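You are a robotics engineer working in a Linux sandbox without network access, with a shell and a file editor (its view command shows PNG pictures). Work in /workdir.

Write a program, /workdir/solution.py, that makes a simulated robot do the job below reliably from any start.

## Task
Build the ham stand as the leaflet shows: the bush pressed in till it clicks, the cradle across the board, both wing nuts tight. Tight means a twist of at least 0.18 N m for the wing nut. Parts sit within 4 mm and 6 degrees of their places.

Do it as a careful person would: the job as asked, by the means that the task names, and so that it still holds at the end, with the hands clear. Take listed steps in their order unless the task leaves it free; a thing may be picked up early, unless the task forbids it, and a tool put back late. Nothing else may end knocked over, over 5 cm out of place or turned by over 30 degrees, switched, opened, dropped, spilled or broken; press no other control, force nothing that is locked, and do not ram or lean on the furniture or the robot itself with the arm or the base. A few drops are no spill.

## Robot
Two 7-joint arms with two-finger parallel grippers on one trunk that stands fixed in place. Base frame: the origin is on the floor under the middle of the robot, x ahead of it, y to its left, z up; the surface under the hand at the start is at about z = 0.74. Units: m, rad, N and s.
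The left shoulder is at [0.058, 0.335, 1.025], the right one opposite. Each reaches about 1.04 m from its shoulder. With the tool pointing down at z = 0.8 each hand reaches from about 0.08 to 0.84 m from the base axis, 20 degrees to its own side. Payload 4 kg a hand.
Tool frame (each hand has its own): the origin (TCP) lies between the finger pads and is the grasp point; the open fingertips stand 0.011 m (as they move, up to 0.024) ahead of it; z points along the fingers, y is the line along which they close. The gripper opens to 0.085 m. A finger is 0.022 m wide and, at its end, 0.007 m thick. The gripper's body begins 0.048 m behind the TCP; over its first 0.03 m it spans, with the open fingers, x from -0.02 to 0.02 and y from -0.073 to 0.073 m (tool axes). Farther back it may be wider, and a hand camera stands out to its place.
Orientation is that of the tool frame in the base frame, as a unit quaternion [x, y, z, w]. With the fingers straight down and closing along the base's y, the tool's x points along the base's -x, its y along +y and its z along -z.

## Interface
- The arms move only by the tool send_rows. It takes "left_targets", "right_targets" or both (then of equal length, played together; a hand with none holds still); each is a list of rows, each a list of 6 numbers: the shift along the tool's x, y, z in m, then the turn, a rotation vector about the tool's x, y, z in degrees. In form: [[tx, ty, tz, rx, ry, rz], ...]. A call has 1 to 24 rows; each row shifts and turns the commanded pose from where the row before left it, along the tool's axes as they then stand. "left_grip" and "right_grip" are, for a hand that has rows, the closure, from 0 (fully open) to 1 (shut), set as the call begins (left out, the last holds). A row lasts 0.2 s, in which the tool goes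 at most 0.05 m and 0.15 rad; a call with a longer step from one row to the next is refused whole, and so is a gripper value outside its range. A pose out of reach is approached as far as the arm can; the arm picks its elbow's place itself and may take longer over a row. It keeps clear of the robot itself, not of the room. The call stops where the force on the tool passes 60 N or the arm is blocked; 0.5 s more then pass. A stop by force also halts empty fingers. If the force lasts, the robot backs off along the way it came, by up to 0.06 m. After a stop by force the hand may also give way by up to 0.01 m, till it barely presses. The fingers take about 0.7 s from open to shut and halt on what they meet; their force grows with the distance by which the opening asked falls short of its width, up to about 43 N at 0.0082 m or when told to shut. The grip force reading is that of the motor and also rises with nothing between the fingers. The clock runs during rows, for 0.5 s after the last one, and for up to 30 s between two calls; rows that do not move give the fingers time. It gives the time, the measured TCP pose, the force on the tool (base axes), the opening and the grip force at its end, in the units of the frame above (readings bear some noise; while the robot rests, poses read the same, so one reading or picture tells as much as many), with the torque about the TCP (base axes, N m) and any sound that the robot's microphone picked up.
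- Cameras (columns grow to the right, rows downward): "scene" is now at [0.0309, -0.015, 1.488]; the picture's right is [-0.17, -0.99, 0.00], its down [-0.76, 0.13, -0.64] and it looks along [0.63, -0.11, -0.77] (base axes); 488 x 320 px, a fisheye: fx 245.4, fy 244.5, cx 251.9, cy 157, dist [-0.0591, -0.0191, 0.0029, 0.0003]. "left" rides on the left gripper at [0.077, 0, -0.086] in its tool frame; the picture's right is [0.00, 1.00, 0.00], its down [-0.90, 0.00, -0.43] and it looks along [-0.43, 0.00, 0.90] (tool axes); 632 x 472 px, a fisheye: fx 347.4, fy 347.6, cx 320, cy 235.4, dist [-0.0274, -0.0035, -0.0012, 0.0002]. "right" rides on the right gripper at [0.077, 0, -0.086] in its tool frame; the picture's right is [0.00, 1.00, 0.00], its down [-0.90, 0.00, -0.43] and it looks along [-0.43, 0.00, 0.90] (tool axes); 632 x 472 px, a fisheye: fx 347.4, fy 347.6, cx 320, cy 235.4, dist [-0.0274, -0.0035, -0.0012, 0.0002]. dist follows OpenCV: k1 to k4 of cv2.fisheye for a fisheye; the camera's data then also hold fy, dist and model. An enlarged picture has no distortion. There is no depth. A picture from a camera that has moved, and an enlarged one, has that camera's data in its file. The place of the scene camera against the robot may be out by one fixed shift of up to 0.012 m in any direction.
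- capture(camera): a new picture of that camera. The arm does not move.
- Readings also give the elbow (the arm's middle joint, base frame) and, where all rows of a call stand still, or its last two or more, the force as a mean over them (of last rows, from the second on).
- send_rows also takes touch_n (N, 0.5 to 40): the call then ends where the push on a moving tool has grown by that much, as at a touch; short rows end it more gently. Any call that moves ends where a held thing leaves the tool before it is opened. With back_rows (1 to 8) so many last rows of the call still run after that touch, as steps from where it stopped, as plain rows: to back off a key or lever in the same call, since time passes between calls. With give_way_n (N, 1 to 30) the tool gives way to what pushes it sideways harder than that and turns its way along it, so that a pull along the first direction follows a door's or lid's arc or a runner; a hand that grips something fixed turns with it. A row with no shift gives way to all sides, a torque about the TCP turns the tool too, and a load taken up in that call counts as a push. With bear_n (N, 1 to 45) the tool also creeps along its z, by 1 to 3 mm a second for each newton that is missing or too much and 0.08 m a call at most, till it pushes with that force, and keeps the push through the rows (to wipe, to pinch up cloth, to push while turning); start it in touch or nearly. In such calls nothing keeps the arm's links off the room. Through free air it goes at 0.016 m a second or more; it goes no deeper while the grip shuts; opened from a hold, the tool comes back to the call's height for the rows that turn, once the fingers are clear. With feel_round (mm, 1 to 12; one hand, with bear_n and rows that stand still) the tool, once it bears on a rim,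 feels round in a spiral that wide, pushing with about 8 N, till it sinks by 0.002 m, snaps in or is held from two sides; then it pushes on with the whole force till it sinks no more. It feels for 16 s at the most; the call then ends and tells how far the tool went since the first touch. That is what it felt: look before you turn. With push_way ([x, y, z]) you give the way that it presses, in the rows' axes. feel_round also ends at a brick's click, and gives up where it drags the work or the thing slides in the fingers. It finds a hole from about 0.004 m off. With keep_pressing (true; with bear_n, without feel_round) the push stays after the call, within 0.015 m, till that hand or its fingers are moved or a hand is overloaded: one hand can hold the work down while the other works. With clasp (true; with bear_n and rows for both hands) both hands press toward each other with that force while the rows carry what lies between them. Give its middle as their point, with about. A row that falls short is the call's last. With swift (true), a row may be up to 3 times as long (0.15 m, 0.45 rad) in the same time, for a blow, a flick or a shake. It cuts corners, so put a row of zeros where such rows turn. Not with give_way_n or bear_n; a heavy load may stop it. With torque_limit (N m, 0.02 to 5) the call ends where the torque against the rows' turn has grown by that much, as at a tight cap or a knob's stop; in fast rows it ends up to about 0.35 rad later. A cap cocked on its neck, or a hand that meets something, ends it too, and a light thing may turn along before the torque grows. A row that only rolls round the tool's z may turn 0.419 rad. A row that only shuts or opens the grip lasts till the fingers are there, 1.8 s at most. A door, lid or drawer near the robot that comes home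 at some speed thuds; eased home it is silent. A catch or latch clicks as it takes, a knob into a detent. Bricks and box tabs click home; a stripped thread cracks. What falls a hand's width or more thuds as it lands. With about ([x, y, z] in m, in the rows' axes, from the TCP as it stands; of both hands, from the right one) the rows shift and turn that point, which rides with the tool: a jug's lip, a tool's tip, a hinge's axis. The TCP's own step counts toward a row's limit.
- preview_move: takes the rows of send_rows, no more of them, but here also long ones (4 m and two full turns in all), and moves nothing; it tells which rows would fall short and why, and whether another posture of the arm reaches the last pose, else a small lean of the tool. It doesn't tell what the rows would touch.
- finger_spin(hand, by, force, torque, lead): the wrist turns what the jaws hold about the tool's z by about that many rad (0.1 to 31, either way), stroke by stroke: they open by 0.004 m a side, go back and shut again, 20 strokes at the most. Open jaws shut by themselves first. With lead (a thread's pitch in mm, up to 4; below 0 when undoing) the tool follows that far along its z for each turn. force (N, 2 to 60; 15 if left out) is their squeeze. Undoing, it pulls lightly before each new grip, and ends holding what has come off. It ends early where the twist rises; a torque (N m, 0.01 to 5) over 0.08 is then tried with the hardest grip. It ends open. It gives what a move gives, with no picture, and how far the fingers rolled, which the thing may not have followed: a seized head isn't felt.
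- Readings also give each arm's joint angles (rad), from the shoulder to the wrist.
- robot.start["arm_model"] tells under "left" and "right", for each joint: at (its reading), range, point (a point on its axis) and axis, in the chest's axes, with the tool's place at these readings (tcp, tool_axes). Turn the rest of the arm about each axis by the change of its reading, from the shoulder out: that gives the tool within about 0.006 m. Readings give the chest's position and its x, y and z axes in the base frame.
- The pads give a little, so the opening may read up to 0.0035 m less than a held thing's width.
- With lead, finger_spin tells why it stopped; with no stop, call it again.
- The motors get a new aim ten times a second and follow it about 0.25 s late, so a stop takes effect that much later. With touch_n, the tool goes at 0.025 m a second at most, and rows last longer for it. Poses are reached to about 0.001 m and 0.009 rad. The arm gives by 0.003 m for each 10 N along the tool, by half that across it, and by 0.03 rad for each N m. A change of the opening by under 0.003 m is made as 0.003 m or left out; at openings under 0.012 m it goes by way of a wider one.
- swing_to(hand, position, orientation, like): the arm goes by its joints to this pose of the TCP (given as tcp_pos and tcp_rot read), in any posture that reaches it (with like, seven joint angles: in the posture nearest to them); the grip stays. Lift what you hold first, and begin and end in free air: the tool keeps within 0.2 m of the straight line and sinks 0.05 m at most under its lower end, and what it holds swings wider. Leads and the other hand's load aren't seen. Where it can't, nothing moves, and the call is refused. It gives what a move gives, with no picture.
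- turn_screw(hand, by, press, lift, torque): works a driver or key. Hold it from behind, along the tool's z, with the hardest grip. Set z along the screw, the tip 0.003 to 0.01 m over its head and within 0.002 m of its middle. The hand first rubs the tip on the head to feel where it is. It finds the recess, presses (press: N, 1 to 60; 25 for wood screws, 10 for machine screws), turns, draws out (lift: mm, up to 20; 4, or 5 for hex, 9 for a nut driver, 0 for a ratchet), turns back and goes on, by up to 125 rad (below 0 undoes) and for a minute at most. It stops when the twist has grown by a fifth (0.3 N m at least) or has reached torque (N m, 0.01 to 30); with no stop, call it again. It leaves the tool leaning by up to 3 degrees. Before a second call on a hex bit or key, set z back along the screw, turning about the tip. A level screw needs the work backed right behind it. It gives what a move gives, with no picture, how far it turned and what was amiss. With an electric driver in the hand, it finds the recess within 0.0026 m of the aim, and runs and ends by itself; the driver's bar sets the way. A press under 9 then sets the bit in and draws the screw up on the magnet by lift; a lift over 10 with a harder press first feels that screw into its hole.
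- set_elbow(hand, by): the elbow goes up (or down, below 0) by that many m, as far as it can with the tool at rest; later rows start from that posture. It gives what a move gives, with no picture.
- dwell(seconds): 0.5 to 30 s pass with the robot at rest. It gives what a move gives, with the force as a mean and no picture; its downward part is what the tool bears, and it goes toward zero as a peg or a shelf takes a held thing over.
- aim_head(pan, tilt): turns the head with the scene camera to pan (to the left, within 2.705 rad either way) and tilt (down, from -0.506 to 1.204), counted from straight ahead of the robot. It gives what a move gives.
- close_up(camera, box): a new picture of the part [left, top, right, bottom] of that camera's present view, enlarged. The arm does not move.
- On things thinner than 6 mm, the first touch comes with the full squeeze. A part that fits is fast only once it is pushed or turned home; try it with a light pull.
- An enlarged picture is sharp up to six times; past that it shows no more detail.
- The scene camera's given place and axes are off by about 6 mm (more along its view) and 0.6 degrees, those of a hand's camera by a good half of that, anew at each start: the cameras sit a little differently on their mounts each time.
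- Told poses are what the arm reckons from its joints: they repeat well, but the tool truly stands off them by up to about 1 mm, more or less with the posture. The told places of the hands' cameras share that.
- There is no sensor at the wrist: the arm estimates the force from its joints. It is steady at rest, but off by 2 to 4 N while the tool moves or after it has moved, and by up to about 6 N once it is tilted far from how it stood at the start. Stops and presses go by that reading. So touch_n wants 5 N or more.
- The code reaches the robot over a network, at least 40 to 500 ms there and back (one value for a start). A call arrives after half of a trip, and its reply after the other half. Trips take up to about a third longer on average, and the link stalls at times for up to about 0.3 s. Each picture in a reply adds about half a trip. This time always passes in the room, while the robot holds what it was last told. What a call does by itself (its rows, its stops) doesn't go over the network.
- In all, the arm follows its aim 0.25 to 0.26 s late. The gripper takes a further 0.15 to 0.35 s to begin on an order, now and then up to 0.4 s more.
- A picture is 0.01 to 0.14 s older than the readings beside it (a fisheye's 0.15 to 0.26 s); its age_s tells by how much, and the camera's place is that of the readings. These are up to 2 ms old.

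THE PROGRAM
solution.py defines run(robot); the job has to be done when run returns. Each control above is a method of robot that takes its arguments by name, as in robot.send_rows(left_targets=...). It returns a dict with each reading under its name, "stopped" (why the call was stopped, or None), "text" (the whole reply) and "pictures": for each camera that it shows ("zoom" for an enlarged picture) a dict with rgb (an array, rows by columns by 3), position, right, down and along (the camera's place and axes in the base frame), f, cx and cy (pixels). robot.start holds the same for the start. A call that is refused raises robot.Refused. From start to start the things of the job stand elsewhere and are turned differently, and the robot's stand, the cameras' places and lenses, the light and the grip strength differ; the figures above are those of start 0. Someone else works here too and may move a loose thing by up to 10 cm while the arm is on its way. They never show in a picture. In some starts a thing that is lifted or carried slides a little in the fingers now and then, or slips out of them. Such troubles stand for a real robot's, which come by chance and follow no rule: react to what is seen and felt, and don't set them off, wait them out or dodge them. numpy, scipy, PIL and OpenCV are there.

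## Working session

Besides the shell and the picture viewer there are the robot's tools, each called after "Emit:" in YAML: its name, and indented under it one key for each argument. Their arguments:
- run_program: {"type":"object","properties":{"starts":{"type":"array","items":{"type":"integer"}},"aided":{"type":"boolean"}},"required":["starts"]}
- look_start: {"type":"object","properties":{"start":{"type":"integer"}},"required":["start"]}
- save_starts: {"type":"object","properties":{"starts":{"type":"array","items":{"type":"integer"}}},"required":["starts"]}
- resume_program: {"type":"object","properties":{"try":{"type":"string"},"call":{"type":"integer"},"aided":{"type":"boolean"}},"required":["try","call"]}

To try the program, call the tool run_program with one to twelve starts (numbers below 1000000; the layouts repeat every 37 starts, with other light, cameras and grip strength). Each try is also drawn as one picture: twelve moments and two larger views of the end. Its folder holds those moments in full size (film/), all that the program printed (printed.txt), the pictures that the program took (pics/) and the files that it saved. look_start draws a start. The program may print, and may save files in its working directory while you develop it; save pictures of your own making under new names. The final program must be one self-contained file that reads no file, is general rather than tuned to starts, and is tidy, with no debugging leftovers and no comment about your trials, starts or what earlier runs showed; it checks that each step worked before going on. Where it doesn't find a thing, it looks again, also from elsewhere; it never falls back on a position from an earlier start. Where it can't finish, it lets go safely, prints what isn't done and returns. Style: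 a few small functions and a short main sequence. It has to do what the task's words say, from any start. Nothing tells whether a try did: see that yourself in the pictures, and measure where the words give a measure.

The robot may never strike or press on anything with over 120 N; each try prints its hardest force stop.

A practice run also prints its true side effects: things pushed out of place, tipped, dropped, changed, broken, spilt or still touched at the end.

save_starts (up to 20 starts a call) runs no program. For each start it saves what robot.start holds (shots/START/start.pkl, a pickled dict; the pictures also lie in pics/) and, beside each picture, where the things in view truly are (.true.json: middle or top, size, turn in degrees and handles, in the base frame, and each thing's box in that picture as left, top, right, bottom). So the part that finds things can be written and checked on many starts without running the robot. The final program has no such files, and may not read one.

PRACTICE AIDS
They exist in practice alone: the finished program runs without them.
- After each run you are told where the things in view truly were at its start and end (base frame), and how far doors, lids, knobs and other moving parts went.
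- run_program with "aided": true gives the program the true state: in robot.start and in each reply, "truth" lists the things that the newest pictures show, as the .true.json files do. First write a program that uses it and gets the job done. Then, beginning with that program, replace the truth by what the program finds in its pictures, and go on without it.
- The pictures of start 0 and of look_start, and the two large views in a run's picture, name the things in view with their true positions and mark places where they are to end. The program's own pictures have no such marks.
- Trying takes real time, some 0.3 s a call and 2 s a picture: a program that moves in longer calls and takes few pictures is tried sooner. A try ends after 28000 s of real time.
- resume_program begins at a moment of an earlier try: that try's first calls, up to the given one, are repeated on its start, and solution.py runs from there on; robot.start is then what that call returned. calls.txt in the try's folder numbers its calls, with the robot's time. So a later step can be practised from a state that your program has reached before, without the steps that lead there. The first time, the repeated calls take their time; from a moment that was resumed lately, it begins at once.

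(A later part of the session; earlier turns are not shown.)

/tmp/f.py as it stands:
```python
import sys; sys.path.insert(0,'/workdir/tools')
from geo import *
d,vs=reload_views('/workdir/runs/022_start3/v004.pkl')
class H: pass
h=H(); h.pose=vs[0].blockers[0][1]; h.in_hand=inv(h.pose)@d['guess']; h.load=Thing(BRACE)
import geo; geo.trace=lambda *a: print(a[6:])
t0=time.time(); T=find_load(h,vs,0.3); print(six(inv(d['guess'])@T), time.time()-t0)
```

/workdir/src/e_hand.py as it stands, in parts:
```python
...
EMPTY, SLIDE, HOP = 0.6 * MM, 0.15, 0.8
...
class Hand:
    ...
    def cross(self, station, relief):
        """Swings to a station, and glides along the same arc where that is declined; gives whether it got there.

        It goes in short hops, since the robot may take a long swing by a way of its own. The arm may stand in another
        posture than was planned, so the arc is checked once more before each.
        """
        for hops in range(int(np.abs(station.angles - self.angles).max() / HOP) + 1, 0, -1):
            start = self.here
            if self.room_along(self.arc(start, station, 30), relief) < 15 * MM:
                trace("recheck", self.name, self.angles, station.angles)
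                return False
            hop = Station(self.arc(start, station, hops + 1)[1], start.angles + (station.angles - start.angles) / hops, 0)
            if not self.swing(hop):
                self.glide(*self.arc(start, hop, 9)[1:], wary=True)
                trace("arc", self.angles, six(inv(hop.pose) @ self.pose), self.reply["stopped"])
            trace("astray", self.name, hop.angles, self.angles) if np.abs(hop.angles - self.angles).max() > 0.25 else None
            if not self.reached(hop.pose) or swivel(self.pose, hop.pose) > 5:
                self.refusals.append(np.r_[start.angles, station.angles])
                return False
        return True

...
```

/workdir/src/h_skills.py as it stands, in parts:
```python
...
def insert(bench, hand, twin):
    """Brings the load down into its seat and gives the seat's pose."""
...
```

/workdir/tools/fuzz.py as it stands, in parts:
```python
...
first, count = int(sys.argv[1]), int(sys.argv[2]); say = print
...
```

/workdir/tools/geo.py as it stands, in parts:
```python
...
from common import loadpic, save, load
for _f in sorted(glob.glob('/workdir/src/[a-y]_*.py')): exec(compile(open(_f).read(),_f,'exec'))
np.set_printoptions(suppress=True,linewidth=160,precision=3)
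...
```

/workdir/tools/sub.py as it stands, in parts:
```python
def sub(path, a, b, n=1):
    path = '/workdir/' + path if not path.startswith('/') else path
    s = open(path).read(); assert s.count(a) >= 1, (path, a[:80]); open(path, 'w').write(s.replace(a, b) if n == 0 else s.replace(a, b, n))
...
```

```bash
cd /workdir && cat src/h_skills.py
```

```text
# ---------------------------------------------------------------- looking closely

SEEN, SURE = 0.55, 0.65
FROM_ABOVE = [(0, 0.3, 0), (12, 0.3, 0.4), (24, 0.3, 1.4), (36, 0.3, 3.2)]
FROM_ASIDE = [(55, 0.24, 0), (67, 0.24, 0.2), (45, 0.29, 0.8), (58, 0.3, 0.8), (70, 0.3, 1), (35, 0.34, 2)]


def vantage(bench, hands, points, stands):
    """Brings the handiest camera to a free view of some points; gives its hand, or None where none gets there.

    A stand is a tilt from straight above, a distance and how little it is liked.
    """
    relief, poses, dislikes, choices = bench.relief(*hands), [], [], []
    for (tilt, distance, dislike), bearing in product(stands, range(0, 360, 20)):
        eye = shift(*points.mean(0)) @ turn("z", bearing) @ turn("x", tilt) @ DOWN @ shift(z=-distance)
        blind = np.mean([hidden(thinned(points, 40), carry(eye, [side, 0, 0]), relief.blockers) for side in (-0.06, 0.06)])
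        poses += [eye @ turn("z", roll) @ turn("y", 13) @ shift(*-spot(CAMERA)) for roll in range(0, 360, 30)]
        dislikes += [dislike + 12 * blind + DICE.uniform(0, 3 * bool(bench.mishaps))] * 12
    poses = np.array(poses)
    hull = np.vstack([fingers(85).points[::4], BODY_SKIN])
    room = [relief.room(raised(poses @ shift(y=side), 10 * MM), hull, 20) for side in (-0.06, 0, 0.06)]
    dislikes = np.array(dislikes) + 2 * np.sum(np.less(room, 20 * MM), 0) + 4 * np.abs(poses[:, 2, 1])
    dislikes[room[1] <= 35 * MM] = np.inf
    for hand in hands:
        angles, cost = hand.arm.postures(poses)
        cost = (cost + 0.4 * np.abs(angles - hand.angles).max(2)).min(1) + dislikes
        if len(hands) == 1:
            cost[((poses @ CAMERA)[:, 1, 3] - points[:, 1].mean()) * hand.side < 0.1] = np.inf
        choices += [(cost[i], hand, poses[i]) for i in np.argsort(cost)[:4] if np.isfinite(cost[i])]
    for cost, hand, T in sorted(choices, key=lambda choice: choice[0]):
        trace("vantage", hand.name, cost, spot(T @ CAMERA) - points.mean(0), T[:3, 0])
        if len(hands) > 1:
            bench.make_way(hand)
        hand.open(85)
        if hand.travel(T, bench.relief(hand)):
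            return hand
    return None


def look(hand, points, relief, views=()):
    """Makes up a pair of pictures of some points, from either side of the hand's stand."""
    views, step = list(views), max(35 * MM, 0.25 * norm(spot(hand.stand @ hand.mount) - points.mean(0)))
    first = 1 if carry(inv(hand.stand), spot(hand.pose))[1] > -step / 2 else -1
    for side, up in ((1, 10), (-1, 10), (1, 35), (-1, 35), (-0.7, 0), (0.7, 0), (0, 0), (0, 40)):
        T = hand.withdrawn(hand.stand @ shift(y=first * side * step), up * MM)
        apart = all(norm(spot(T @ hand.mount) - spot(view.pose)) > 0.68 * step for view in views)
        if len(views) < 2 and apart and hand.can_glide(hand.pose, T, relief, hand.angles, 6 * MM):
            hand.glide(T)
            views.append(hand.view(points, relief.blockers))
    return views or [hand.view(points, relief.blockers)]


def hover(kind, T, relief):
    """How far a part is over the ground under its foot, and over the highest thing under it."""
    points = carry(T, kind.solid.skin)
    gaps = points[:, 2] - relief.height(points)
    return np.percentile(gaps[points[:, 2] < points[:, 2].min() + 2 * MM], 70), np.percentile(gaps, 1)


def grounded(kind, T, views, relief):
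    """A pose moved along the line of sight till the part stands on the ground, and till it rests on what is under it."""
    ray = carry(T, kind.solid.middle) - np.mean([spot(view.pose) for view in views], 0)
    return [shift(*-gap * ray / min(ray[2], -0.5 * norm(ray))) @ T for gap in np.clip(hover(kind, T, relief), -0.03, 0.03)]


def measure(views, kind, guess, relief):
    """Fits a part that lies about there to some views: level on the ground, else level, else leaning in any way."""
    middle, level = carry(guess, kind.solid.middle), kind.levelled(guess)[0]
    low, high = grounded(kind, level, views, relief)
    leans = [turn(turn("z", bearing)[:3, 0], lean) for lean, bearing in product((11, 24), range(0, 360, 45))]
    leaning = [grounded(kind, shift(*middle) @ lean @ shift(*-middle) @ guess, views, relief)[1] for lean in leans]
    ways = [([low], 3, (4, 4, 0.3), (0.05, 0.05, 4), 0, 0.97), ([level, high], 2, 4, (0.05, 0.05, 4), 0.04, 0.93),
            ([guess], 3, 4, 6, 0.19, 0.78), (leaning, 1, 3, 4, 0.2, 0.7)]
    best, lead = None, -1
    for starts, tries, mm, degrees, doubt, enough in ways:
        if lead < enough:
            found = max((fit(views, kind.solid, T, freedom(mm, degrees, pivot=T[:3, :3] @ kind.solid.middle), tries)
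                         for T in starts), key=lambda found: found.evidence)
            if found.match - doubt > lead:
                best, lead = found, found.match - doubt
    level = kind.levelled(best.pose)[0]
    trace("measure", views, kind.solid, *best[:2], guess)
    return best._replace(pose=level) if kind is NUT and swivel(level, best.pose) < 10 else best


def identify(views, kind, guess, relief):
    """Measures a part, in another way round than guessed where the views clearly speak for that."""
    first, *others = (measure(views, kind, pose, relief) for pose in kind.lookalikes(guess))
    return max([first] + [other for other in others if outweighs(other, first)], key=lambda found: found.evidence)


def outweighs(one, other):
    return one.evidence > other.evidence + 0.1 * abs(other.evidence) + 3


def examine(bench, hand, thing):
    """Measures from close by where a part is; gives the pictures."""
    views = look(hand, thing.points, bench.relief(hand))
    T, match, _ = identify(views, thing.kind, thing.pose, bench.relief(thing, *bench.hands))
    if match < SEEN:
        raise Trouble(f"the {thing.kind.name} is not where it was", thing)
    thing.pose = T
    return views


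def find_load(hand, views, blur):
    """Finds a hand's load in some views, where it was gripped or where it has slid to; an upright may slide far."""
    kind, guess = hand.load.kind, hand.pose @ hand.in_hand
    askew = 7 if kind is NUT else 0.4

    def fitted(T, mm, degrees, tries):
        play = np.hypot((mm, 0.3, mm), blur)
        return fit(views, kind.solid, T, freedom(play, degrees, hand.pose, spot(hand.pose) - spot(T)), tries)

    best = fitted(guess, 1, (0.4, 1.2, 0.4), 3)
    for drops in [(0,), (15, 30, 45, 60)][:1 + (kind is UPRIGHT)]:
        slid = max((fitted(guess @ shift(z=-drop * MM), 4, (askew, 8, askew), 6) for drop in drops),
                   key=lambda found: found.evidence)
        best = slid if outweighs(slid, best) else best
    trace("load", views, kind.solid, *best[:2], guess)
    if best.match < SEEN:
        raise Trouble(f"the {kind.name} is not in the fingers as it was")
    return best.pose


def check_load(hand):
    """Measures with its own camera how the part sits in a hand."""
    points = carry(hand.pose, hand.burden())
    hand.hold(find_load(hand, [hand.view(points[points[:, 2] < hand.pose[2, 3] + 20 * MM], widest=460)], 0.3))


# ---------------------------------------------------------------- taking and putting

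def pick(bench, move):
    """Comes over a part, looks where it lies, grips and lifts it; gives whether the grip still suited."""
    hand, thing = move.hand, move.thing
    G, width = (column[move.grip] for column in thing.kind.grips[:2])
    thing.pose, T = move.source, move.source @ G
    thing.shunned.append((hand, T))
    bench.make_way(hand)
    hand.open(opening_for(width))
    hand.reach(backed(T, STANDOFF), bench.relief(hand), [T, raised(T, LIFT)])
    examine(bench, hand, thing)
    around, tools = bench.relief(hand, thing), np.array([raised(thing.pose @ G, lift * MM) for lift in (0, 0.5, 1, 1.5)])
    tools = tools[np.isfinite(clearance(around, tools, width))]
    if not len(tools) or swivel(thing.pose, move.source) > 20:
        return False
    hand.reach(backed(tools[0], STANDOFF), bench.relief(hand), tools[:1])
    if not hand.glide(tools[0], pace=5 * MM, touch_n=9):
        raise Trouble(f"something is in the way to the {thing.kind.name}", thing)
    if around.room(tools[:1], fingers(width).points, 1)[0] < 1.5 * MM:
        feel_ground(hand)
    hand.open(0)
    trace("gripped", hand.width / MM, width, six(inv(thing.pose @ G) @ hand.pose), hand.force)
    if not max((width - 5) * MM, EMPTY) < hand.width < (width + 2) * MM:
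        bench.voids += [thing.middle] * int(hand.width < EMPTY)
        release(hand)
        raise Trouble(f"the fingers missed the {thing.kind.name}", thing)
    off = untwist(inv(hand.pose) @ thing.pose @ G) * [1, 0, 1, 0, 1, 0]
    hand.load, hand.in_hand, hand.origin = thing, twist(off) @ inv(G), thing.pose
    hand.go(raised(hand.pose, LIFT), pace=12 * MM)
    return True


def feel_ground(hand):
    """Brings the fingertips right down to the ground, for a part that hardly stands over it."""
    trace("ground?", hand.pose[2, 3] / MM)
    if not hand.glide(raised(hand.pose, -5 * MM), pace=0.8 * MM, touch_n=5):
        trace("ground!", hand.pose[2, 3] / MM, hand.force)
        hand.glide(raised(hand.pose, MM))
    trace("ground.", hand.pose[2, 3] / MM, hand.force)


def release(hand):
    hand.load = None
    hand.open(opening_for(round(hand.width / MM) + 1))
    hand.go(backed(hand.pose, STANDOFF), pace=15 * MM)


def lower(hand, level, force, pace=2 * MM):
    """Lowers the load straight down to a level or till it is borne; gives how far over that level it stays."""
    hand.glide(raised(hand.pose, level - hand.load.pose[2, 3]), pace=pace, touch_n=force)
    return hand.load.pose[2, 3] - level


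def set_down(bench, hand, pose):
    T = pose @ inv(hand.in_hand)
    hand.reach(raised(T, LIFT), bench.relief(hand), [T, backed(T, STANDOFF)])
    check_load(hand)
    hand.glide(raised(pose @ inv(hand.in_hand), 4 * MM), pace=5 * MM, touch_n=9)
    lower(hand, pose[2, 3] - 2.5 * MM, 6)
    release(hand)


def put_aside(bench, hand):
    """Puts a load on the table or back where it lay, feeling for the touch, however it may sit in the fingers."""
    kind, relief = hand.load.kind, bench.relief(*bench.hands)
    with suppress(Trouble):
        check_load(hand)
    poses = np.array([stop @ twin for stop in stops_for(kind, bench.board, relief) for twin in kind.twins] + [hand.origin])
    tools = poses @ inv(hand.in_hand)
    costs = tool_costs(hand, tools, round(hand.width / MM), relief)
    for i, height in product([*np.argsort(costs)[:3], -1], (2 * LIFT, LIFT)):
        bench.make_way(hand)
        if hand.travel(raised(tools[i], height), bench.relief(hand), [tools[i]]):
            lower(hand, poses[i, 2, 3] - 10 * MM, 6, 4 * MM)
            return release(hand)
    raise Trouble(f"there is nowhere to put the {kind.name}")


def sweep_out(bench, thing):
    """Pushes a part that no hand can grip towards open ground with the shut fingertips."""
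    push = plan_push(bench, thing)
    if push:
        hand, first, last, way = push
        bench.make_way(hand)
        hand.open(0)
        hand.reach(backed(first, STANDOFF), bench.relief(hand), [first, last])
        if hand.glide(first, pace=5 * MM, touch_n=9):
            hand.glide(last, pace=3 * MM, touch_n=9)
            thing.pose = shift(*way) @ thing.pose
        trace("pushed", hand.name, way / MM, six(inv(last) @ hand.pose), angle(first[:3, 2], -UP))
        hand.go(backed(hand.pose, STANDOFF), pace=15 * MM)


# ---------------------------------------------------------------- fitting

def lower_part(kind):
    return kind.solid.points[kind.solid.points[:, 2] < 70 * MM]


def find_seat(bench, thing, views):
    """Measures the board, or the parts that are to bear this one, and gives the seat's pose."""
    board = bench.board
    if not thing.bearers:
        tie = freedom((5, 5, 1.5), (0.05, 0.05, 1.5), pivot=board.pose[:3, :3] @ spot(thing.seat))
        T, match, _ = fit(views, BOARD.solid, board.pose, tie)
        trace("board", views, board.kind.solid, T, match, board.pose)
        if match < SEEN:
            raise Trouble("the board is not where it was", board)
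        bench.shift_board(at([*spot(T)[:2], board.pose[2, 3]], levelled(T, STANDING)))
        return T @ thing.seat
    for bearer, mark in thing.bearers:
        tie = freedom((3, 3, 1.5), 0.7, pivot=bearer.pose[:3, :3] @ mark)
        T, match, _ = fit(views, bearer.kind.solid, bearer.pose, tie)
        trace("bearer", views, bearer.kind.solid, T, match, bearer.pose)
        if match < SEEN:
            raise Trouble(f"the {bearer.kind.name} is not where it was", bearer)
        bearer.pose = T
    seen = np.array([carry(bearer.pose, mark) for bearer, mark in thing.bearers])
    drawn = np.array([carry(board.pose @ bearer.seat, mark) for bearer, mark in thing.bearers])
    trace("span", norm(seen[-1] - seen[0]) / MM, (seen - drawn) / MM)
    yaw = heading(seen[-1] - seen[0]) - heading(drawn[-1] - drawn[0])
    return shift(*seen.mean(0)) @ turn("z", yaw) @ shift(*-drawn.mean(0)) @ board.pose @ thing.seat


def sight(bench, hand):
    """Has the free hand measure the load and its seat in the same pictures; gives the seat's pose."""
    thing, eye = hand.load, bench.other(hand)
    seat, foot = bench.board.pose @ thing.seat, lower_part(thing.kind)
    points = np.vstack([carry(thing.pose, foot), carry(raised(seat, thing.kind.depth / 2), foot)])
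    if not vantage(bench, [eye], points, FROM_ASIDE):
        raise Trouble(f"no camera gets to see the place of the {thing.kind.name}")
    views = look(eye, np.vstack([points, square(spot(seat), 35 * MM)]), bench.relief(eye))
    T = find_load(hand, views, 1.8)
    eye.drift = shift(*spot(hand.pose) - spot(T @ inv(hand.in_hand)))
    hand.hold(eye.drift @ T)
    for view in views:
        view.pose = eye.drift @ view.pose
    return find_seat(bench, thing, views)


def twice(step, bench, *arguments):
    """Runs a step that only looks, and once more, from elsewhere, if it fails."""
    try:
        return step(bench, *arguments)
    except Trouble as trouble:
        trace("TROUBLE", "once:", trouble)
        bench.mishaps += 1
        return step(bench, *arguments)


def square(centre, half):
    return centre + np.array(list(product((-half, half), (-half, half), (0,))))


def poise(hand, pose):
    """Brings the load to a pose, and again from a little above while its foot is off to the side."""
    T = pose @ inv(hand.in_hand)
    hand.glide(raised(T, max(hand.pose[2, 3] - T[2, 3], 0) + 2 * MM), T, pace=5 * MM, touch_n=12)
    for _ in range(3):
        miss = spot(pose) - spot(hand.load.pose)
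        trace("poise", six(inv(pose) @ hand.load.pose))
        if norm(miss[:2]) < 0.4 * MM or hand.reply["stopped"]:
            return
        T = shift(*0.6 * miss) @ hand.pose
        hand.go(raised(T, 3 * MM), T, pace=2 * MM)


def peck(hand, seat, tries):
    """Lowers the load into the mouth of its seat, each time where that most likely is after the misses so far."""
    spots = spot(seat) + np.array(list(product(np.arange(-2.4, 2.5, 0.15), np.arange(-2.4, 2.5, 0.15), [0]))) * MM
    likely = 1 / (1 + (norm(spots - spot(seat), axis=1) / (1.2 * MM)) ** 2)
    mouth = seat[2, 3] + hand.load.kind.depth
    for _ in range(tries):
        aim = spots[likely.argmax()]
        poise(hand, at(np.r_[aim[:2], mouth + 2.5 * MM], seat))
        left = lower(hand, mouth - 7 * MM, 6)
        trace("peck", (aim - spot(seat)) / MM, six(inv(seat) @ hand.load.pose), hand.force, hand.reply["stopped"])
        if 7 * MM - left > min(hand.load.kind.depth / 2, 3.5 * MM):
            return True
        likely *= 1 - 0.85 * np.exp(-(norm((spots - spot(hand.load.pose))[:, :2], axis=1) / (0.75 * MM)) ** 3)
        hand.go(raised(hand.pose, 5 * MM))
    return False


def insert(bench, hand, twin):
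    """Brings the load down into its seat and gives the seat's pose."""
    kind = hand.load.kind
    for tries in (4, 10, 16):
        check_load(hand)
        seat = twice(sight, bench, hand) @ twin
        if peck(hand, seat, tries):
            if kind.depth > 15 * MM:
                lower(hand, seat[2, 3] + 4 * MM, 14, 5 * MM)
                trace("slide", six(inv(seat) @ hand.load.pose), hand.force, hand.reply["stopped"])
            lower(hand, seat[2, 3] - 3 * MM, 9)
            trace("down", six(inv(seat) @ hand.load.pose), hand.force, hand.reply["stopped"])
            return seat
        hand.go(raised(seat @ inv(hand.in_hand), kind.rise))
    raise Trouble(f"the {kind.name} does not go in")


def seat_part(bench, hand, pose):
    """Carries the load to its seat, lets it go there and has the other hand look whether it sits."""
    thing, eye, T = hand.load, bench.other(hand), pose @ inv(hand.in_hand)
    hand.reach(raised(T, thing.kind.rise), bench.relief(hand), [T, backed(T, STANDOFF)])
    hand.heard = ""
    seat = insert(bench, hand, inv(bench.board.pose @ thing.seat) @ pose)
    bench.doubt(thing)
    release(hand)
    thing.fast |= thing.kind is BUSH and "snap" in hand.heard
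    views = look(eye, carry(seat, thing.kind.solid.points), bench.relief(eye))
    T, match, _ = best_fit(views, thing.kind.solid, (thing.pose, seat), freedom((1.5, 1.5, 4), 1.5))
    trace("seated", views, thing.kind.solid, T, match, seat)
    if match < SEEN or not sits(thing.kind, T, seat):
        raise Trouble(f"the {thing.kind.name} is not in its seat")
    bench.doubts.remove(thing)
    thing.pose, thing.seated = T, True


def sits(kind, T, seat):
    """Whether a part is in a seat; the bush may still stand proud of it."""
    off = (carry(T, kind.solid.middle) - carry(seat, kind.solid.middle)) / MM
    skew = min(kind.skew(T, seat @ seating) for seating in kind.seatings)
    return norm(off[:2]) < 5 and -7 < off[2] < (8 if kind is BUSH else 4) and skew < (16 if kind is NUT else 5)


# ---------------------------------------------------------------- making fast

def press_home(bench, bush):
    """Presses on the bush with the shut fingertips, harder each time, till it snaps in."""
    hand, T = upright_over(bench, carry(bush.pose, [0, 0, BUSH.solid.high[2]]), 0)
    bench.make_way(hand)
    hand.open(0)
    hand.reach(raised(T, 12 * MM), bench.relief(hand), [T])
    hand.heard = ""
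    hand.glide(raised(T, -5 * MM), pace=2 * MM, touch_n=6)
    for force in (15, 25, 35, 45):
        if "snap" not in hand.heard:
            hand.send(np.zeros((10, 6)), bear_n=force, push_way=(-hand.pose[2, :3]).tolist())
            trace("press", force, spot(hand.pose) / MM, hand.force, hand.reply["stopped"])
    hand.glide(raised(hand.pose, STANDOFF))
    if "snap" not in hand.heard:
        raise Trouble("the bush does not click", bush)
    bush.pose, bush.fast = at([*spot(bush.pose)[:2], (bench.board.pose @ bush.seat)[2, 3]], bush.pose), True


def upright_over(bench, point, opening):
    """The hand and tool pose that bring the fingertips to a point most nearly from above, the wrist's roll midway."""
    choices = []
    for hand, tilt in product(bench.hands, range(0, 26, 3)):
        T = shift(*point) @ turn(np.cross(point - hand.arm.shoulder, UP), tilt) @ DOWN @ shift(z=-fingertip(opening * MM))
        poses = np.array([T @ turn("z", roll) for roll in range(0, 360, 10)])
        angles, cost = hand.arm.postures(poses)
        cost = (np.maximum(cost, hand.arm.postures(backed(poses, LIFT))[1]) + 3 * np.abs(angles[..., 6])).min(1)
        choices.append((cost.min() + (tilt / 10) ** 2, hand, poses[cost.argmin()]))
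    return min(choices, key=lambda choice: choice[0])[1:]


FORK, FORK_DEPTH, FORK_PLAY, STROKE, TWIST = 21, 8 * MM, 33, 122, 0.3


def rolled(A, B):
    """How far B is turned against A round A's z."""
    return heading((inv(A) @ B)[:3, 0])


def follow_nut(nut, views, mm, degrees):
    T, match, _ = fit(views, NUT.solid, nut.pose, freedom(mm, (0.3, 0.3, degrees)))
    trace("nut", views, NUT.solid, T, match, nut.pose)
    if match < SEEN:
        raise Trouble("the wing nut is not to be seen on its stud", nut)
    nut.pose = T


def stroke(hand, nut, midway):
    """Sets the jaws over a nut's wings like a fork and turns it; gives after how far its twist stopped them, or None."""
    T = at(carry(nut.pose, FORK_DEPTH * UP) - fingertip(FORK * MM) * midway[:3, 2], midway)
    start = (rolled(T, nut.pose) + STROKE) % 180 - STROKE
    hand.roll(start - rolled(T, hand.pose), 20)
    hand.go(backed(T, 18 * MM) @ turn("z", start), T @ turn("z", start), pace=9 * MM, touch_n=9)
    hand.roll(STROKE - start, 10.5, torque_limit=TWIST)
    stopped, end = hand.reply["stopped"], rolled(T, hand.pose)
    trace("stroke", start, end, stopped, hand.reply[hand.name + "_moment"] @ hand.pose[:3, 2], hand.width / MM, hand.force)
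    for _ in range(2 if stopped else 0):
        hand.roll(end - 25 - rolled(T, hand.pose), 10)
    hand.stand = backed(at(spot(T), hand.pose), LIFT)
    hand.go(hand.stand)
    nut.pose = at(spot(nut.pose), turn("z", -max(end - start - FORK_PLAY - 10 * bool(stopped), 0)) @ nut.pose)
    return end - start - FORK_PLAY if "torque" in str(stopped) else None


def screw_down(bench, nut):
    """Turns a nut till its twist stops a stroke, and the next one at once, and looks whether it is down on the bar."""
    hand, midway = upright_over(bench, carry(nut.pose, FORK_DEPTH * UP), FORK)
    bench.make_way(hand)
    hand.open(FORK)
    rolls = [midway @ turn("z", roll) for roll in np.linspace(-STROKE, STROKE, 11)]
    hand.reach(backed(midway, LIFT), bench.relief(hand), rolls)
    points, stops = square(carry(nut.pose, FORK_DEPTH * UP), 22 * MM), [None]
    follow_nut(nut, look(hand, points, bench.relief(hand)), (4, 4, 2), 25)
    hand.go(hand.stand)
    for _ in range(20):
        stops.append(stroke(hand, nut, midway))
        tight = None not in stops[-2:] and -5 < stops[-1] < 32
        if tight:
            break
        follow_nut(nut, [hand.view(points, bench.relief(hand).blockers)], (1.5, 1.5, 1), 12)
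    views, bar = look(hand, points, bench.relief(hand)), next(part for part in bench.parts if part.kind is BAR)
    follow_nut(nut, views, 1.5, 12)
    T = fit(views, BAR.solid, bar.pose, freedom(2, 0.5)).pose
    gap = nut.pose[2, 3] - carry(T, BAR.solid.middle)[2] - 4 * MM
    trace("bar", views, BAR.solid, T, 1.0, bar.pose, gap / MM)
    if not tight or gap > 2.8 * MM:
        raise Trouble("the wing nut is not tight")
    nut.fast = True
```

```bash
cd /workdir && cat src/f_plan.py; sed -n 95,182p src/b_parts.py; cat tools/mock.py | head -80
```

```text
# ---------------------------------------------------------------- choosing grips

STANDOFF, LIFT = 50 * MM, 35 * MM


def clearance(relief, tools, width):
    """What it costs in nearness to other things to open, come in and close at these tool poses (inf: a collision)."""
    points = np.vstack([fingers(opening).points for opening in (width, opening_for(width))])
    points = points[(points[:, 2] > 0) | (np.arange(len(points)) % 3 == 0)]
    cost = np.full(len(tools), np.inf)
    free = np.flatnonzero(relief.room(tools, np.vstack([points, BODY_SKIN])[::11], 1) > -MM)
    for hull, margin, least in ((BODY_SKIN, 9, 7 * MM), (points, 1, -MM)):
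        for stage in (tools, backed(tools, STANDOFF), raised(tools, LIFT)):
            free = free[relief.room(stage[free], hull, margin) > least]
    cost[free] = np.clip(1 - relief.room(tools[free], points, 3) / (3.5 * MM), 0, 1.2) * 1.5
    return cost


def tool_costs(hand, tools, widths, relief, rise=LIFT, lean=50):
    """How awkward it is for a hand to take or leave something at each of some tool poses (inf: impossible)."""
    tilt = np.degrees(np.arccos(np.clip(-tools[..., 2, 2], -1, 1)))
    cost = (tilt / lean) ** 2
    wrist = spot(backed(tools, hand.arm.lengths[2]))
    cost[(tilt > 95) | (norm(wrist - hand.arm.shoulder, axis=-1) > 0.75) | (wrist[..., 0] < 0.24)] = np.inf
    for width in np.unique(widths):
        some = np.isfinite(cost) & (widths == width)
        cost[some] += clearance(relief, tools[some], width)
    some = np.isfinite(cost)
    stages = (tools[some], raised(tools[some], rise), backed(tools[some], STANDOFF))
    cost[some] += np.max([hand.arm.postures(stage)[1] for stage in stages], 0).min(1)
    return cost


def grip_costs(hands, kind, poses, *more):
    """For each hand and grip, how awkward it is with the part at the best of some poses, and that pose."""
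    grips, widths, dislike = kind.grips
    costs = np.array([tool_costs(hand, poses[:, None] @ grips, widths, *more) for hand in hands])
    return costs.min(1) + dislike, poses[costs.argmin(1)]


Move = namedtuple("Move", "hand thing grip source goal seats")


def plan(bench, thing, seats=True):
    """The next move of a part on the cheapest way to its seat, directly or by stops on the table; or else to any stop."""
    kind, hands, relief = thing.kind, bench.hands, bench.relief(thing, *bench.hands)
    taking, sources = grip_costs(hands, kind, thing.pose @ kind.twins, relief)
    for hand, tool in thing.shunned:
        tools = sources[hands.index(hand)] @ kind.grips[0]
        taking[hands.index(hand)] += 4 * np.exp(-norm(tools[:, :3, 1:3] - tool[:3, 1:3], axis=(1, 2)) / 0.4)
    ends = [grip_costs(hands, kind, bench.board.pose @ thing.seat @ kind.seatings, relief, kind.rise, kind.lean)]
    if not seats or (taking + ends[0][0]).min() > 9:
        ends += [grip_costs(hands, kind, stop @ kind.twins, relief) for stop in stops_for(kind, bench.board, relief)]
    putting = np.array([costs for costs, _ in ends])
    left = np.r_[0, np.full(len(ends) - 1, np.inf)]
    for _ in range(3):
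        onward = (putting + left[:, None, None]).min(0)
        left[1:] = (putting[1:] + onward).min((1, 2)) + 5
    total = taking + putting + (left if seats else np.r_[np.inf, np.zeros(len(ends) - 1)])[:, None, None]
    end, h, grip = np.unravel_index(total.argmin(), total.shape)
    trace("plan", kind.name, hands[h].name, kind.grips[1][grip], grip, end == 0, total.min(), angle((sources[h, grip] @ kind.grips[0][grip])[:3, 2], -UP), angle((ends[end][1][h, grip] @ kind.grips[0][grip])[:3, 2], -UP))
    if np.isinf(total.min()):
        return None
    return Move(hands[h], thing, grip, sources[h, grip], ends[end][1][h, grip], end == 0)


def next_move(bench, thing):
    """The next move of a part or, where no hand gets at it, one that takes a loose neighbour out of the way."""
    points = thinned(carry(thing.pose, thing.kind.solid.points), 60)[:, None, :2]
    gaps = {part: norm(points - carry(part.pose, part.kind.solid.points)[:, :2], axis=2).min()
            for part in bench.parts if part.pose is not None and not part.seated and part is not thing}
    for part in [thing] + sorted((part for part in gaps if gaps[part] < 50 * MM), key=gaps.get):
        move = plan(bench, part, seats=part is thing)
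        if move:
            return move
    return None


def stops_for(kind, board, relief):
    """Free places in front of the board to put a part down in, in every way that it can lie."""
    sides = np.clip([0.03, -0.04, 0.1], board.pose[1, 3] - 0.13, board.pose[1, 3] + 0.13)
    stops = [shift(board.pose[0, 3] - 0.15, y, TABLE) @ lay for y in sides for lay in np.vstack(kind.lays(30))]
    room = relief.room(np.array(stops), kind.solid.points[::4], 15)
    return [stop for stop, free in zip(stops, room > -0.5 * MM) if free]


def pushing_tools(points, line):
    """Tool poses of many leans in which the shut fingertips, just over the ground, touch some points from behind."""
    tools = np.array([turn("z", bearing) @ turn("x", tilt) @ DOWN @ turn("z", roll) @ shift(z=-fingertip(0))
                      for tilt, bearing, roll in product((8, 25, 42, 55, 68), range(0, 360, 30), range(0, 360, 30))])
    tips, middle = carry(tools, fingers(0).points), points.mean(0)
    lift = points[:, 2].min() + 2 * MM - tips[..., 2].min(1, keepdims=True)
    front = np.where(tips[..., 2] + lift < points[:, 2].max(), tips @ line, -1).max(1, keepdims=True)
    tools[:, :3, 3] += middle * [1, 1, 0] + lift * UP + (((points - middle) @ line).min() - front) * line
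    return np.vstack([shift(*aside * MM * np.cross(line, UP)) @ tools for aside in (0, -8, 8)])


def plan_push(bench, thing):
    """The push that brings a part to where it is easiest to grip: the hand, its first and last pose, and the way."""
    relief, full, points = bench.relief(thing, *bench.hands), bench.relief(*bench.hands), thing.points
    ground, choices = points[:, 2].min(), [(np.inf,)]
    for bearing, length in product(range(0, 360, 30), (10 * MM, 22 * MM, 45 * MM, 80 * MM)):
        line = turn("z", bearing)[:3, 0]
        rooms = relief.room(np.array([shift(*along * line) for along in np.linspace(0, length, 9)]), points, 1)
        if rooms.min() < min(rooms[0], 0) - 5 * MM:
            continue
        way, fall, tools = length * line, max(rooms[-1], 0), pushing_tools(points, line)
        moved = shift(*way - fall * UP) @ thing.pose
        there = min(grip_costs(bench.hands, thing.kind, moved @ thing.kind.twins, relief)[0].min(), 20)
        there += 40 * sum(np.maximum(relief.height(points + way, margin) - ground, 0).mean() for margin in (20, 50))
        there += 30 * norm(spot(moved) - [0.5, 0, ground]) + 30 * length + 100 * fall + DICE.uniform(0, 3)
        stages = [shift(*along * line) @ tools for along in (-6 * MM, length / 2, length)]
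        for hand in bench.hands:
            cost = np.mean([tool_costs(hand, stage, 0, around) for stage, around in zip(stages, (full, relief, relief))], 0)
            choices.append((there + cost.min() / 2, hand, stages[0][cost.argmin()], stages[-1][cost.argmin()], way))
    return min(choices, key=lambda choice: choice[0])[1:]
                              & (points[:, 2] > points[:, 2].min() + MM)], 24)

    def skew(self, A, B):
        """The angle between two poses of the part, as far as it shows."""
        return angle(A[:3, 2], B[:3, 2]) if self.fold > 2 and not self.flips else min(swivel(A @ S, B) for S in self.twins)

    @cached_property
    def grips(self):
        """The ways to hold the part: tool poses in its frame, the widths held and how little each is liked."""
        found, points = [], self.solid.strewn(4 * MM)
        for point, line, width, dislike, least in self.pinches:
            line = np.array(line) / norm(line)
            square = Rotation.align_vectors([line], [[0, 1, 0]])[0].as_rotvec()
            for roll, flip, (side, bite) in product(range(0, 360, 15), (0, 180), self.holds):
                G = shift(*np.array(point) * MM) @ twist(np.r_[0, 0, 0, square]) @ turn("y", roll) @ turn("z", flip)
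                G = G @ shift(side * MM, 0, bite * MM - fingertip(width * MM))
                if bite >= least and pinchable(carry(inv(G), points), width):
                    found.append((G, width, dislike + abs(side) / 12 + 3 / bite))
        return [np.array(column) for column in zip(*found)]


def opening_for(width):
    return min(width + 9, 85)


def pinchable(points, width):
    """Whether both pads meet some points, given in the tool frame, at a width at which nothing else does."""
    aside, behind = 11 - np.abs(points[:, 0]) / MM, (fingertip(width * MM) - points[:, 2]) / MM
    held = points[(aside > 0) & (behind > 4) & (aside + behind > 7), 1] / MM
    return min(held.max(initial=0), -held.min(initial=0)) > width / 2 - 1.2 and not any(
        shape.holds(points).any() for shape in (fingers(width + 1), fingers(opening_for(width)), BODY))


X, Y, Z = np.eye(3)
WOOD, CLAY, BRASS = (0, 0.45, -0.45, 0.1), (0.3, 1, -0.6, 0.1), (-0.05, 0.5, -3, -0.5)
STEEL, PAPER, GREEN = (-0.08, 0.08, -0.12, 0.15), (-0.1, 0.2, -0.3, 0.15), (-0.7, -0.05, -0.5, 0.1)
WING = [(6, 1.8), (14.8, 5.3), (18.8, 11.8), (17.9, 19.6), (12.2, 19.5), (6, 10)]
CRADLE_ARM = [(0, 39.3), (51.9, 74.5), (53.6, 72), (0, 35.6)]

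BOARD = Kind("board", WOOD,
             [box(150, 380, -27, 0), box(60, 90, -5, 0.01, (0, 10), cut=True), rod(17.4, -19, 0.01, (0, -125), cut=True),
              *(box(17.3, 37.3, -17.3, 0.01, (x, 135), cut=True) for x in (-42, 42))], 3, fold=1)
TRAY = Kind("tray", GREEN,
            [box(329.5, 224.5, 0, 12, corner=16), box(323, 218, 12.01, 4.2, corner=13, cut=True, taper=0.98)], 6)
LEAFLET = Kind("leaflet", PAPER, [Prism([(-96, 0), (-92, 0), (42, 265), (38, 265)], -210, 210, "y")], 8, fold=1)
HOLDER = Kind("holder", WOOD, [rod(26, 0, 18), rod(11.6, 2, 18.01, cut=True)], 2, fold=12)
DISH = Kind("dish", CLAY,
            [box(55.6, 85.4, 0.3, 19.6, corner=7.7), box(49.9, 79.6, 5, 19.61, corner=6, cut=True)], 2,
            rounded=True, odd_rests=(UPSIDE_DOWN, ON_SIDE), depth=5,
            pinches=[((0, 0, 16), X, 56, 0), ((0, 20, 16), X, 56, 1), ((0, 41.3, 16), Y, 3, 3)])
BUSH = Kind("bush", BRASS,
            [rod(16, 0, 14), rod(30, 14, 23), *bore(10.6, 12.85, 0, 23)], 2,
            fold=12, rests=(STANDING, UPSIDE_DOWN, ON_SIDE), depth=14,
            pinches=[((0, 0, 19.5), X, 30, 0), ((0, 0, 5), X, 16, 1)])
CRADLE = Kind("cradle", STEEL,
              [rod(10, 0, 16), rod(22, 16, 38), *(Prism(arm, -10.9, 10.9, "y") for arm in mirrored(CRADLE_ARM))], 2,
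              rests=(STANDING, ON_SIDE, turn("y", 56)), depth=16,
              pinches=[((0, 0, 34.5), Y, 22, 0), ((0, 0, 25), X, 22, 1), ((38, 0, 63.2), (-35, 0, 52), 3, 3)])
UPRIGHT = Kind("upright", WOOD,
               [box(16, 36, 0, 16), box(16, 56, 16, 156), rod(6, 156, 230.8, (-3, 0)),
                rod(6, 230.8, 232, (-3, 0), taper=0.6), box(6.02, 13.5, 96, 156.01, (5, 0), cut=True)], 3,
               fold=1, rests=(STANDING, ON_BACK, ON_FRONT), odd_rests=(ON_SIDE, inv(ON_SIDE)), holds=FIRM, depth=16, lean=60,
               pinches=[((x, 0, z), Y, 56, abs(z - 90) / 40) for x in (0, 4, -4) for z in (70, 100, 130)]
               + [((x, 0, z), Y, 56, 6) for x in (7, -7) for z in (70, 100, 130)]
               + [((0, y, z), X, 16, abs(z - 90) / 40) for y in (-12, 12) for z in (80, 110, 140)])
BRACE = Kind("brace", WOOD,
             [box(78.8, 11.5, 0.25, 57.75)], 2,
             rounded=True, flips=True, rests=(STANDING, ON_SIDE), depth=60, rise=88, lean=22,
             pinches=[((0, 0, 50), Y, 12, 0), ((0, 0, 40), X, 79, 1), ((0, 0, 29), Z, 58, 1)])
SADDLE = Kind("saddle", WOOD,
              [box(120, 50, 0, 26), Prism([(-27.52, 26.01), (0, 10), (27.52, 26.01)], -25.01, 25.01, "y", cut=True),
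               *(rod(7.4, -0.01, 26.01, (x, 0), cut=True) for x in (-45, 45))], 2,
              odd_rests=(UPSIDE_DOWN, ON_SIDE, ON_BACK), depth=76,
              pinches=[((0, 0, 9), Y, 50, 0), ((20, 0, 17), Y, 50, 1), ((40, 0, 13), Y, 50, 5), ((40, 12, 13), Z, 26, 5)])
SLEEVE = Kind("sleeve", STEEL,
              [rod(15, 0, 30), *bore(6.9, 8.6, 0, 30)], 1.5,
              fold=12, flips=True, rests=(STANDING, ON_SIDE), depth=50,
              pinches=[((0, 0, 22), X, 15, 0), ((0, 0, 15), X, 15, 0.5), ((4.5, 0, 15), Z, 30, 2)])
BAR = Kind("bar", STEEL,
           [box(120, 22, 0, 8), *(rod(7.8, -0.01, 8.01, (x, 0), cut=True) for x in (-45, 45))], 2,
           flips=True, depth=20, pinches=[((x, 0, 4), Y, 22, x / 8) for x in (0, 28, 52)])
NUT = Kind("wing nut", BRASS,
           [rod(15, 0, 11), *(Prism(wing, -1.9, 1.9, "y") for wing in mirrored(WING)), *bore(6.6, 8.4, 0, 11)], 1,
           threaded=True, rests=[STANDING] + [ON_SIDE @ turn("z", roll) for roll in (17, 0, -17)],
           holds=list(product((-7, 0, 7), (2.5, 5, 8.2))), depth=6.2, rise=26, lean=60,
           pinches=[((0, 0, 8), Y, 15, 0), ((0, 0, 9), Z, 19, 2), ((0, 4.5, 5.5), Z, 11, 2)]
           + [((0, 0, 12), (1, y, 0), 37, 1, 5) for y in (0.3, 0, -0.3)])
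BATTENS = {BRACE: Kind("battens", WOOD, [box(72, 6, 0, 8, (0, y)) for y in (-17, 17)], 3),
"""dev: runs the planning side on a perfect kinematic robot. mock.py [-v] starts..."""
exec(open('/workdir/tools/geo.py').read()); exec(open('/workdir/tools/truth.py').read())
import traceback
VERB = '-v' in sys.argv; CLOCK = [0.0]; NOTES = []
def trace(tag, *a):
    if tag in ('plan', 'noway', 'TROUBLE', 'SHORT', 'WEAK') or VERB and tag in ('vantage', 'route'):
        NOTES.append(tag + ' ' + ' '.join(('%.1f' % x if isinstance(x, float) else str(x)) for x in a))
class R:
    Refused = KeyError
    def preview_move(s, **k): return dict(text='')
def six(T): return 0
def _place(self, pose, angles=None):
    if angles is None:
        q, c = self.arm.postures(pose[None]); d = np.abs(q[0] - self.angles).sum(1); angles = q[0, d.argmin()]
        if norm(spot(self.arm.tool_pose(angles[None])[0]) - spot(pose)) > 0.02 or np.any(angles < self.arm.limits[:, 0]) or np.any(angles > self.arm.limits[:, 1]):
            trace('SHORT', self.name, np.round(angles, 2))
    self.force = 0; self.pose, self.angles, self.reply = pose, angles, dict(stopped=None, text='')
    if self.load: self.load.pose = self.pose @ self.in_hand
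def _send(self, rows, **o):
    for r in rows: _place(self, self.pose @ twist(r))
    CLOCK[0] += 0.8 + 0.2 * len(rows)
    if 'bear_n' in o: self.heard += 'snap'
    self.force = 0
def _swing(self, st):
    CLOCK[0] += 1.6 + 3 * np.abs(st.angles - self.angles).max(); _place(self, st.pose, st.angles); return True
WIDTH = [0]
def _open(self, opening):
    self.width = (opening or WIDTH[0]) * MM; WIDTH[0] = 0 if not opening else WIDTH[0]; CLOCK[0] += 1
class V:
    def __init__(s, pose, blockers): s.pose, s.blockers = pose, list(blockers)
def _view(self, points, blockers=(), widest=330):
    CLOCK[0] += 1.2; return V(self.pose @ self.mount, [(self.fingers, self.pose), (PALM, self.pose), *blockers])
Hand.send, Hand.swing, Hand.open, Hand.view, Hand.settle = _send, _swing, _open, _view, lambda self: None
def fit(views, solid, guess, tie, tries=0):
    n = []
    for v in views:
        p, _ = solid.seen_from(carry(inv(guess), spot(v.pose))); p = carry(guess, p)
        others = [(s, T) for s, T in v.blockers if s is not solid or norm(spot(T) - spot(guess)) > solid.size / 4]
        n.append((~hidden(p, spot(v.pose), others)).sum() / len(p))
    name = [k for k in KINDS if KINDS[k].solid is solid][0]
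    if min(n) < 0.09 and tries < 6: trace('WEAK', name, np.round(n, 2))
    return Fit(guess, 0.9, 50)
def measure(views, kind, guess, relief):
    if len(views) < 2: trace('WEAK', kind.name, 'one view')
    return fit(views, kind.solid, guess, None)
def weakest(*a): return 1
_pick = pick
def pick(bench, move):
    WIDTH[0] = move.thing.kind.grips[1][move.grip]; return _pick(bench, move)
def identify(views, kind, guess, relief): return measure(views, kind, guess, relief)
def screw_down(bench, nut):
    hand, midway = upright_over(bench, carry(nut.pose, FORK_DEPTH * UP), FORK)
    bench.make_way(hand); hand.open(FORK)
    hand.reach(backed(midway, LIFT), bench.relief(hand), [midway @ turn("z", roll) for roll in np.linspace(-STROKE, STROKE, 11)])
    if angle(midway[:3, 2], -UP) > 13: trace('WEAK', 'fork', hand.name, angle(midway[:3, 2], -UP))
    nut.fast = True
FLOOR = [0]
_peck, _set_down = peck, set_down
def peck(hand, seat, tries): FLOOR[0] = seat[2, 3]; return _peck(hand, seat, tries)
def set_down(bench, hand, pose): FLOOR[0] = pose[2, 3]; return _set_down(bench, hand, pose)
def lower(hand, level, force, pace=0):
    hand.glide(raised(hand.pose, max(level, FLOOR[0]) - hand.load.pose[2, 3])); return hand.load.pose[2, 3] - level
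def find_parts(*a): raise RuntimeError('lost')
if 'screw_on' not in globals():
    def screw_on(*a): pass
def setup(s):
    st, ts = load(s); r = R(); r.start = st; bench = Bench(r)
    for k, p in truth_things(ts):
        [t for t in bench.things if t.kind is k and t.pose is None][0].pose = p
    x, y = spot(bench.board.pose)[:2]
    bench.leaflet.pose = shift(x + 0.28, y, TABLE)
    return bench
def play(s, change=None):
    bench = setup(s); CLOCK[0] = 0; t0 = time.time(); print('start', s, spot(bench.board.pose), flush=True)
    if change: change(bench)
    for hand in bench.hands: hand.park(bench.relief(hand))
    for thing in bench.parts:
        NOTES.clear(); t1, c1 = time.time(), CLOCK[0]
        try:
            if thing.pose is None: raise RuntimeError('not in truth')
```

```bash
cd /workdir && python3 - <<'E'
import sys; sys.path.insert(0,'/workdir/tools')
from sub import *
sub('src/e_hand.py','''        for hops in range(int(np.abs(station.angles - self.angles).max() / HOP) + 1, 0, -1):
''','''        first = self.here
        for hops in range(int(np.abs(station.angles - first.angles).max() / HOP) + 1, 0, -1):
''')
sub('src/e_hand.py','''                self.refusals.append(np.r_[start.angles, station.angles])
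''','''                self.refusals += [np.r_[origin.angles, station.angles] for origin in (first, start)]
''')
E
cat tools/fuzz.py | head -60; cat tools/res.sh; cat exp/r1.py | head -80; (timeout 280 python3 tools/mock.py 1 5 > /tmp/m1.txt 2>&1 & timeout 280 python3 tools/fuzz.py 300 3 > /tmp/f1.txt 2>&1; wait); tail -40 /tmp/m1.txt; tail -30 /tmp/f1.txt
```

```text
"""dev: fuzz.py first_seed count: the whole build loop on the mock with jitter and refusals"""
exec(open('/workdir/tools/mock.py').read().split("if __name__")[0])
RNG = [None]; LOGS = []
def trace(tag, *a):
    if tag in ('noway', 'TROUBLE', 'SHORT', 'wriggle', 'escape', 'ease', 'plan'):
        LOGS.append(tag + ' ' + ' '.join(('%.1f' % x if isinstance(x, float) else str(x)) for x in a))
def _swing(self, st):
    flip = st.angles[5] * self.angles[5] < 0
    key = hash((SEED, tuple(np.round(st.angles / 0.4)), tuple(np.round(self.angles / 0.4)))) % 1000 / 1000
    if key < (0.43 if flip else 0.03): return False
    CLOCK[0] += 1.6 + 3 * np.abs(st.angles - self.angles).max()
    _place(self, nudged(st.pose, RNG[0].normal(0, 1, 6) * np.repeat([0.0007, 0.004], 3)), st.angles + RNG[0].normal(0, 0.02, 7)); return True
Hand.swing = _swing
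def _preview(s, **k): return dict(text='fall short' if RNG[0].random() < 0.3 else '')
R.preview_move = _preview
def print_(*a, **k): pass
first, count = int(sys.argv[1]), int(sys.argv[2]); say = print
for SEED in range(first, first + count):
    RNG[0] = rng = np.random.default_rng(SEED); s = SEED % 26; bench = setup(s); bench.stocked = True
    if any(p.pose is None for p in bench.parts): say('seed', SEED, 'incomplete truth'); continue
    c = spot(bench.board.pose); G = shift(*rng.uniform(-1, 1, 2) * [0.02, 0.03])
    for tray in bench.trays:
        if tray.pose is None: continue
        m = spot(tray.pose).copy(); H = shift(*rng.uniform(-0.012, 0.012, 2)) @ shift(*m) @ turn('z', rng.uniform(-3, 3)) @ shift(*-m)
        for t in [p for p in bench.parts if abs(p.middle[1] - m[1]) < 0.2] + [tray]: t.pose = H @ t.pose
    for p in bench.parts:
        if p.kind in BATTENS: bench.battens[p.kind].pose = shift(*p.middle[:2], TRAY_FLOOR) @ turn("z", heading(p.pose[:3, 0]))
        if p.kind is CRADLE and p.pose[2, 2] > 0.9: bench.holder.pose = p.pose @ shift(z=-2 * MM)
    for t in bench.things:
        if t.pose is not None: t.pose = G @ t.pose
    LOGS.clear(); CLOCK[0] = 0; t0 = time.time()
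    for hand in bench.hands: hand.park(bench.relief(hand))
    print = print_
    build(bench)
    print = say
    odd = [l for l in LOGS if not l.startswith('plan')]
    say('seed', SEED, 'layout', s, 'board', spot(bench.board.pose)[:2], 'clock %.0f cpu %.0f' % (CLOCK[0], time.time() - t0), 'moves', len(LOGS) - len(odd), 'UNDONE' * bool(bench.undone), [p.kind.name for p in bench.undone] or '', flush=True)
    last = ''
    for l in LOGS:
        if l.startswith('plan'): last = l
        else:
            if last: say('     ', last); last = ''
            say('        ', l[:170], flush=True)
#!/bin/bash
# res.sh RUN CALL [harness]: build solution.py resuming from a state (no args: from the start)
cd /workdir
if [ -n "$1" ] && [ "$1" != "-" ]; then d=$(ls -d /workdir/runs/$1* | tail -1); echo "RESUME='$d/state_$2.pkl'" > exp/_resume.py; else echo "RESUME=None" > exp/_resume.py; fi
tools/b.sh ${3:-exp/r1.py} exp/_resume.py
RESUME = None
_advance = advance
def advance(bench, part):
    save_state(bench, part.kind.name); return _advance(bench, part)
def run(robot):
    global print
    robot = Proxy(robot); print = lambda *a, **k: _print(*a, **k) if k else None
    try:
        if RESUME: bench = load_state(robot, RESUME); bench.stocked = True
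        else:
            bench = Bench(robot); bench.first = robot.start
        if 'hook' in globals(): hook(bench)
        build(bench)
        log('DONE', [p.kind.name for p in bench.undone])
    except Exception:
        log(traceback.format_exc())
_print = print
start 1 [0.575 0.07  0.767]
  total 1138 s, cpu 63
start 5 [0.625 0.17  0.767]
  total 1069 s, cpu 38
seed 300 layout 14 board [ 0.632 -0.026] clock 1063 cpu 60 moves 15  
seed 301 layout 15 board [0.721 0.102] clock 1190 cpu 50 moves 17  
      plan saddle left 50 165 True 2.7 15.0 15.0
         SHORT right [ 0.07  0.69 -0.69  1.79  3.13  0.31 -2.65]
seed 302 layout 16 board [0.585 0.032] clock 1125 cpu 50 moves 19  
      plan upright left 56 166 True 7.8 45.0 45.0
         escape left [-0.349  1.043 -0.507  1.796 -1.126  0.856  2.609] 2
         noway 1
         TROUBLE the left arm finds no free way
      plan upright left 56 167 True 9.4 45.0 45.0
         noway 1
         TROUBLE the left arm finds no free way
      plan upright left 56 166 True 11.8 45.0 45.0
         escape left [-0.298  0.162  0.013  1.568 -0.01   1.439  0.802] 2
         noway 1
         TROUBLE the left arm finds no free way
```

```bash
cd /workdir && head -20 tools/geo.py; rm -rf /tmp/old && mkdir -p /tmp/old/tools && for f in geo mock fuzz; do sed -e "s#/workdir/src#/workdir/src_bak83#g; s#/workdir/tools/geo.py#/tmp/old/tools/geo.py#; s#/workdir/tools/mock.py#/tmp/old/tools/mock.py#" tools/$f.py > /tmp/old/tools/$f.py; done; grep -n "src" /tmp/old/tools/geo.py; (timeout 280 python3 /tmp/old/tools/fuzz.py 302 3 > /tmp/f0.txt 2>&1 & timeout 280 python3 tools/fuzz.py 303 3 > /tmp/f1.txt 2>&1; wait); cat /tmp/f0.txt /tmp/f1.txt
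```

```text
import sys, time, pickle, glob; sys.path.insert(0,'/workdir/tools')
from common import loadpic, save, load
for _f in sorted(glob.glob('/workdir/src/[a-y]_*.py')): exec(compile(open(_f).read(),_f,'exec'))
np.set_printoptions(suppress=True,linewidth=160,precision=3)
def camera_pose(picture):
    T = shift(*picture["position"]); u, _, v = np.linalg.svd(np.array([picture[k] for k in ("right", "down", "along")]).T); T[:3, :3] = u @ v
    return T
def overlay(view, solid, T, im=None, k=1):
    im=view.rgb.copy() if im is None else im
    e=Edges(view,solid,T); f=e.found(T)
    for p,g in zip(e.origin,f):
        cv2.circle(im,(int(p[0]*16),int(p[1]*16)),16*k,(0,255,0) if g>.6 else (255,0,0),-1,cv2.LINE_AA,4)
    return im
def sheet(path,ims,cols=3,scale=1):
    h=max(i.shape[0] for i in ims); w=max(i.shape[1] for i in ims)
    M=np.zeros((h*((len(ims)+cols-1)//cols),w*cols,3),np.uint8)
    for k,i in enumerate(ims): M[k//cols*h:k//cols*h+i.shape[0],k%cols*w:k%cols*w+i.shape[1]]=i
    save(path,cv2.resize(M,None,fx=scale,fy=scale,interpolation=cv2.INTER_AREA))
def six(T): 
    u=untwist(T); return np.round(np.r_[u[:3]*1000,np.degrees(u[3:])],2)
3:for _f in sorted(glob.glob('/workdir/src_bak83/[a-y]_*.py')): exec(compile(open(_f).read(),_f,'exec'))
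seed 302 layout 16 board [0.585 0.032] clock 1004 cpu 71 moves 19  
      plan upright left 56 166 True 7.8 45.0 45.0
         escape left [-0.349  1.043 -0.507  1.796 -1.126  0.856  2.609] 2
         noway 1
         TROUBLE the left arm finds no free way
      plan upright left 56 167 True 9.4 45.0 45.0
         noway 1
         TROUBLE the left arm finds no free way
      plan upright left 56 166 True 11.8 45.0 45.0
         escape left [-0.264  0.134 -0.001  1.587 -0.016  1.408  0.774] 2
         noway 1
         TROUBLE the left arm finds no free way
seed 303 layout 17 board [0.614 0.165] clock 968 cpu 44 moves 16  
seed 304 layout 18 board [0.677 0.094] clock 952 cpu 48 moves 16  
seed 303 layout 17 board [0.614 0.165] clock 1118 cpu 65 moves 16  
seed 304 layout 18 board [0.677 0.094] clock 1081 cpu 50 moves 16  
seed 305 layout 19 board [0.734 0.132] clock 1064 cpu 46 moves 15  
```

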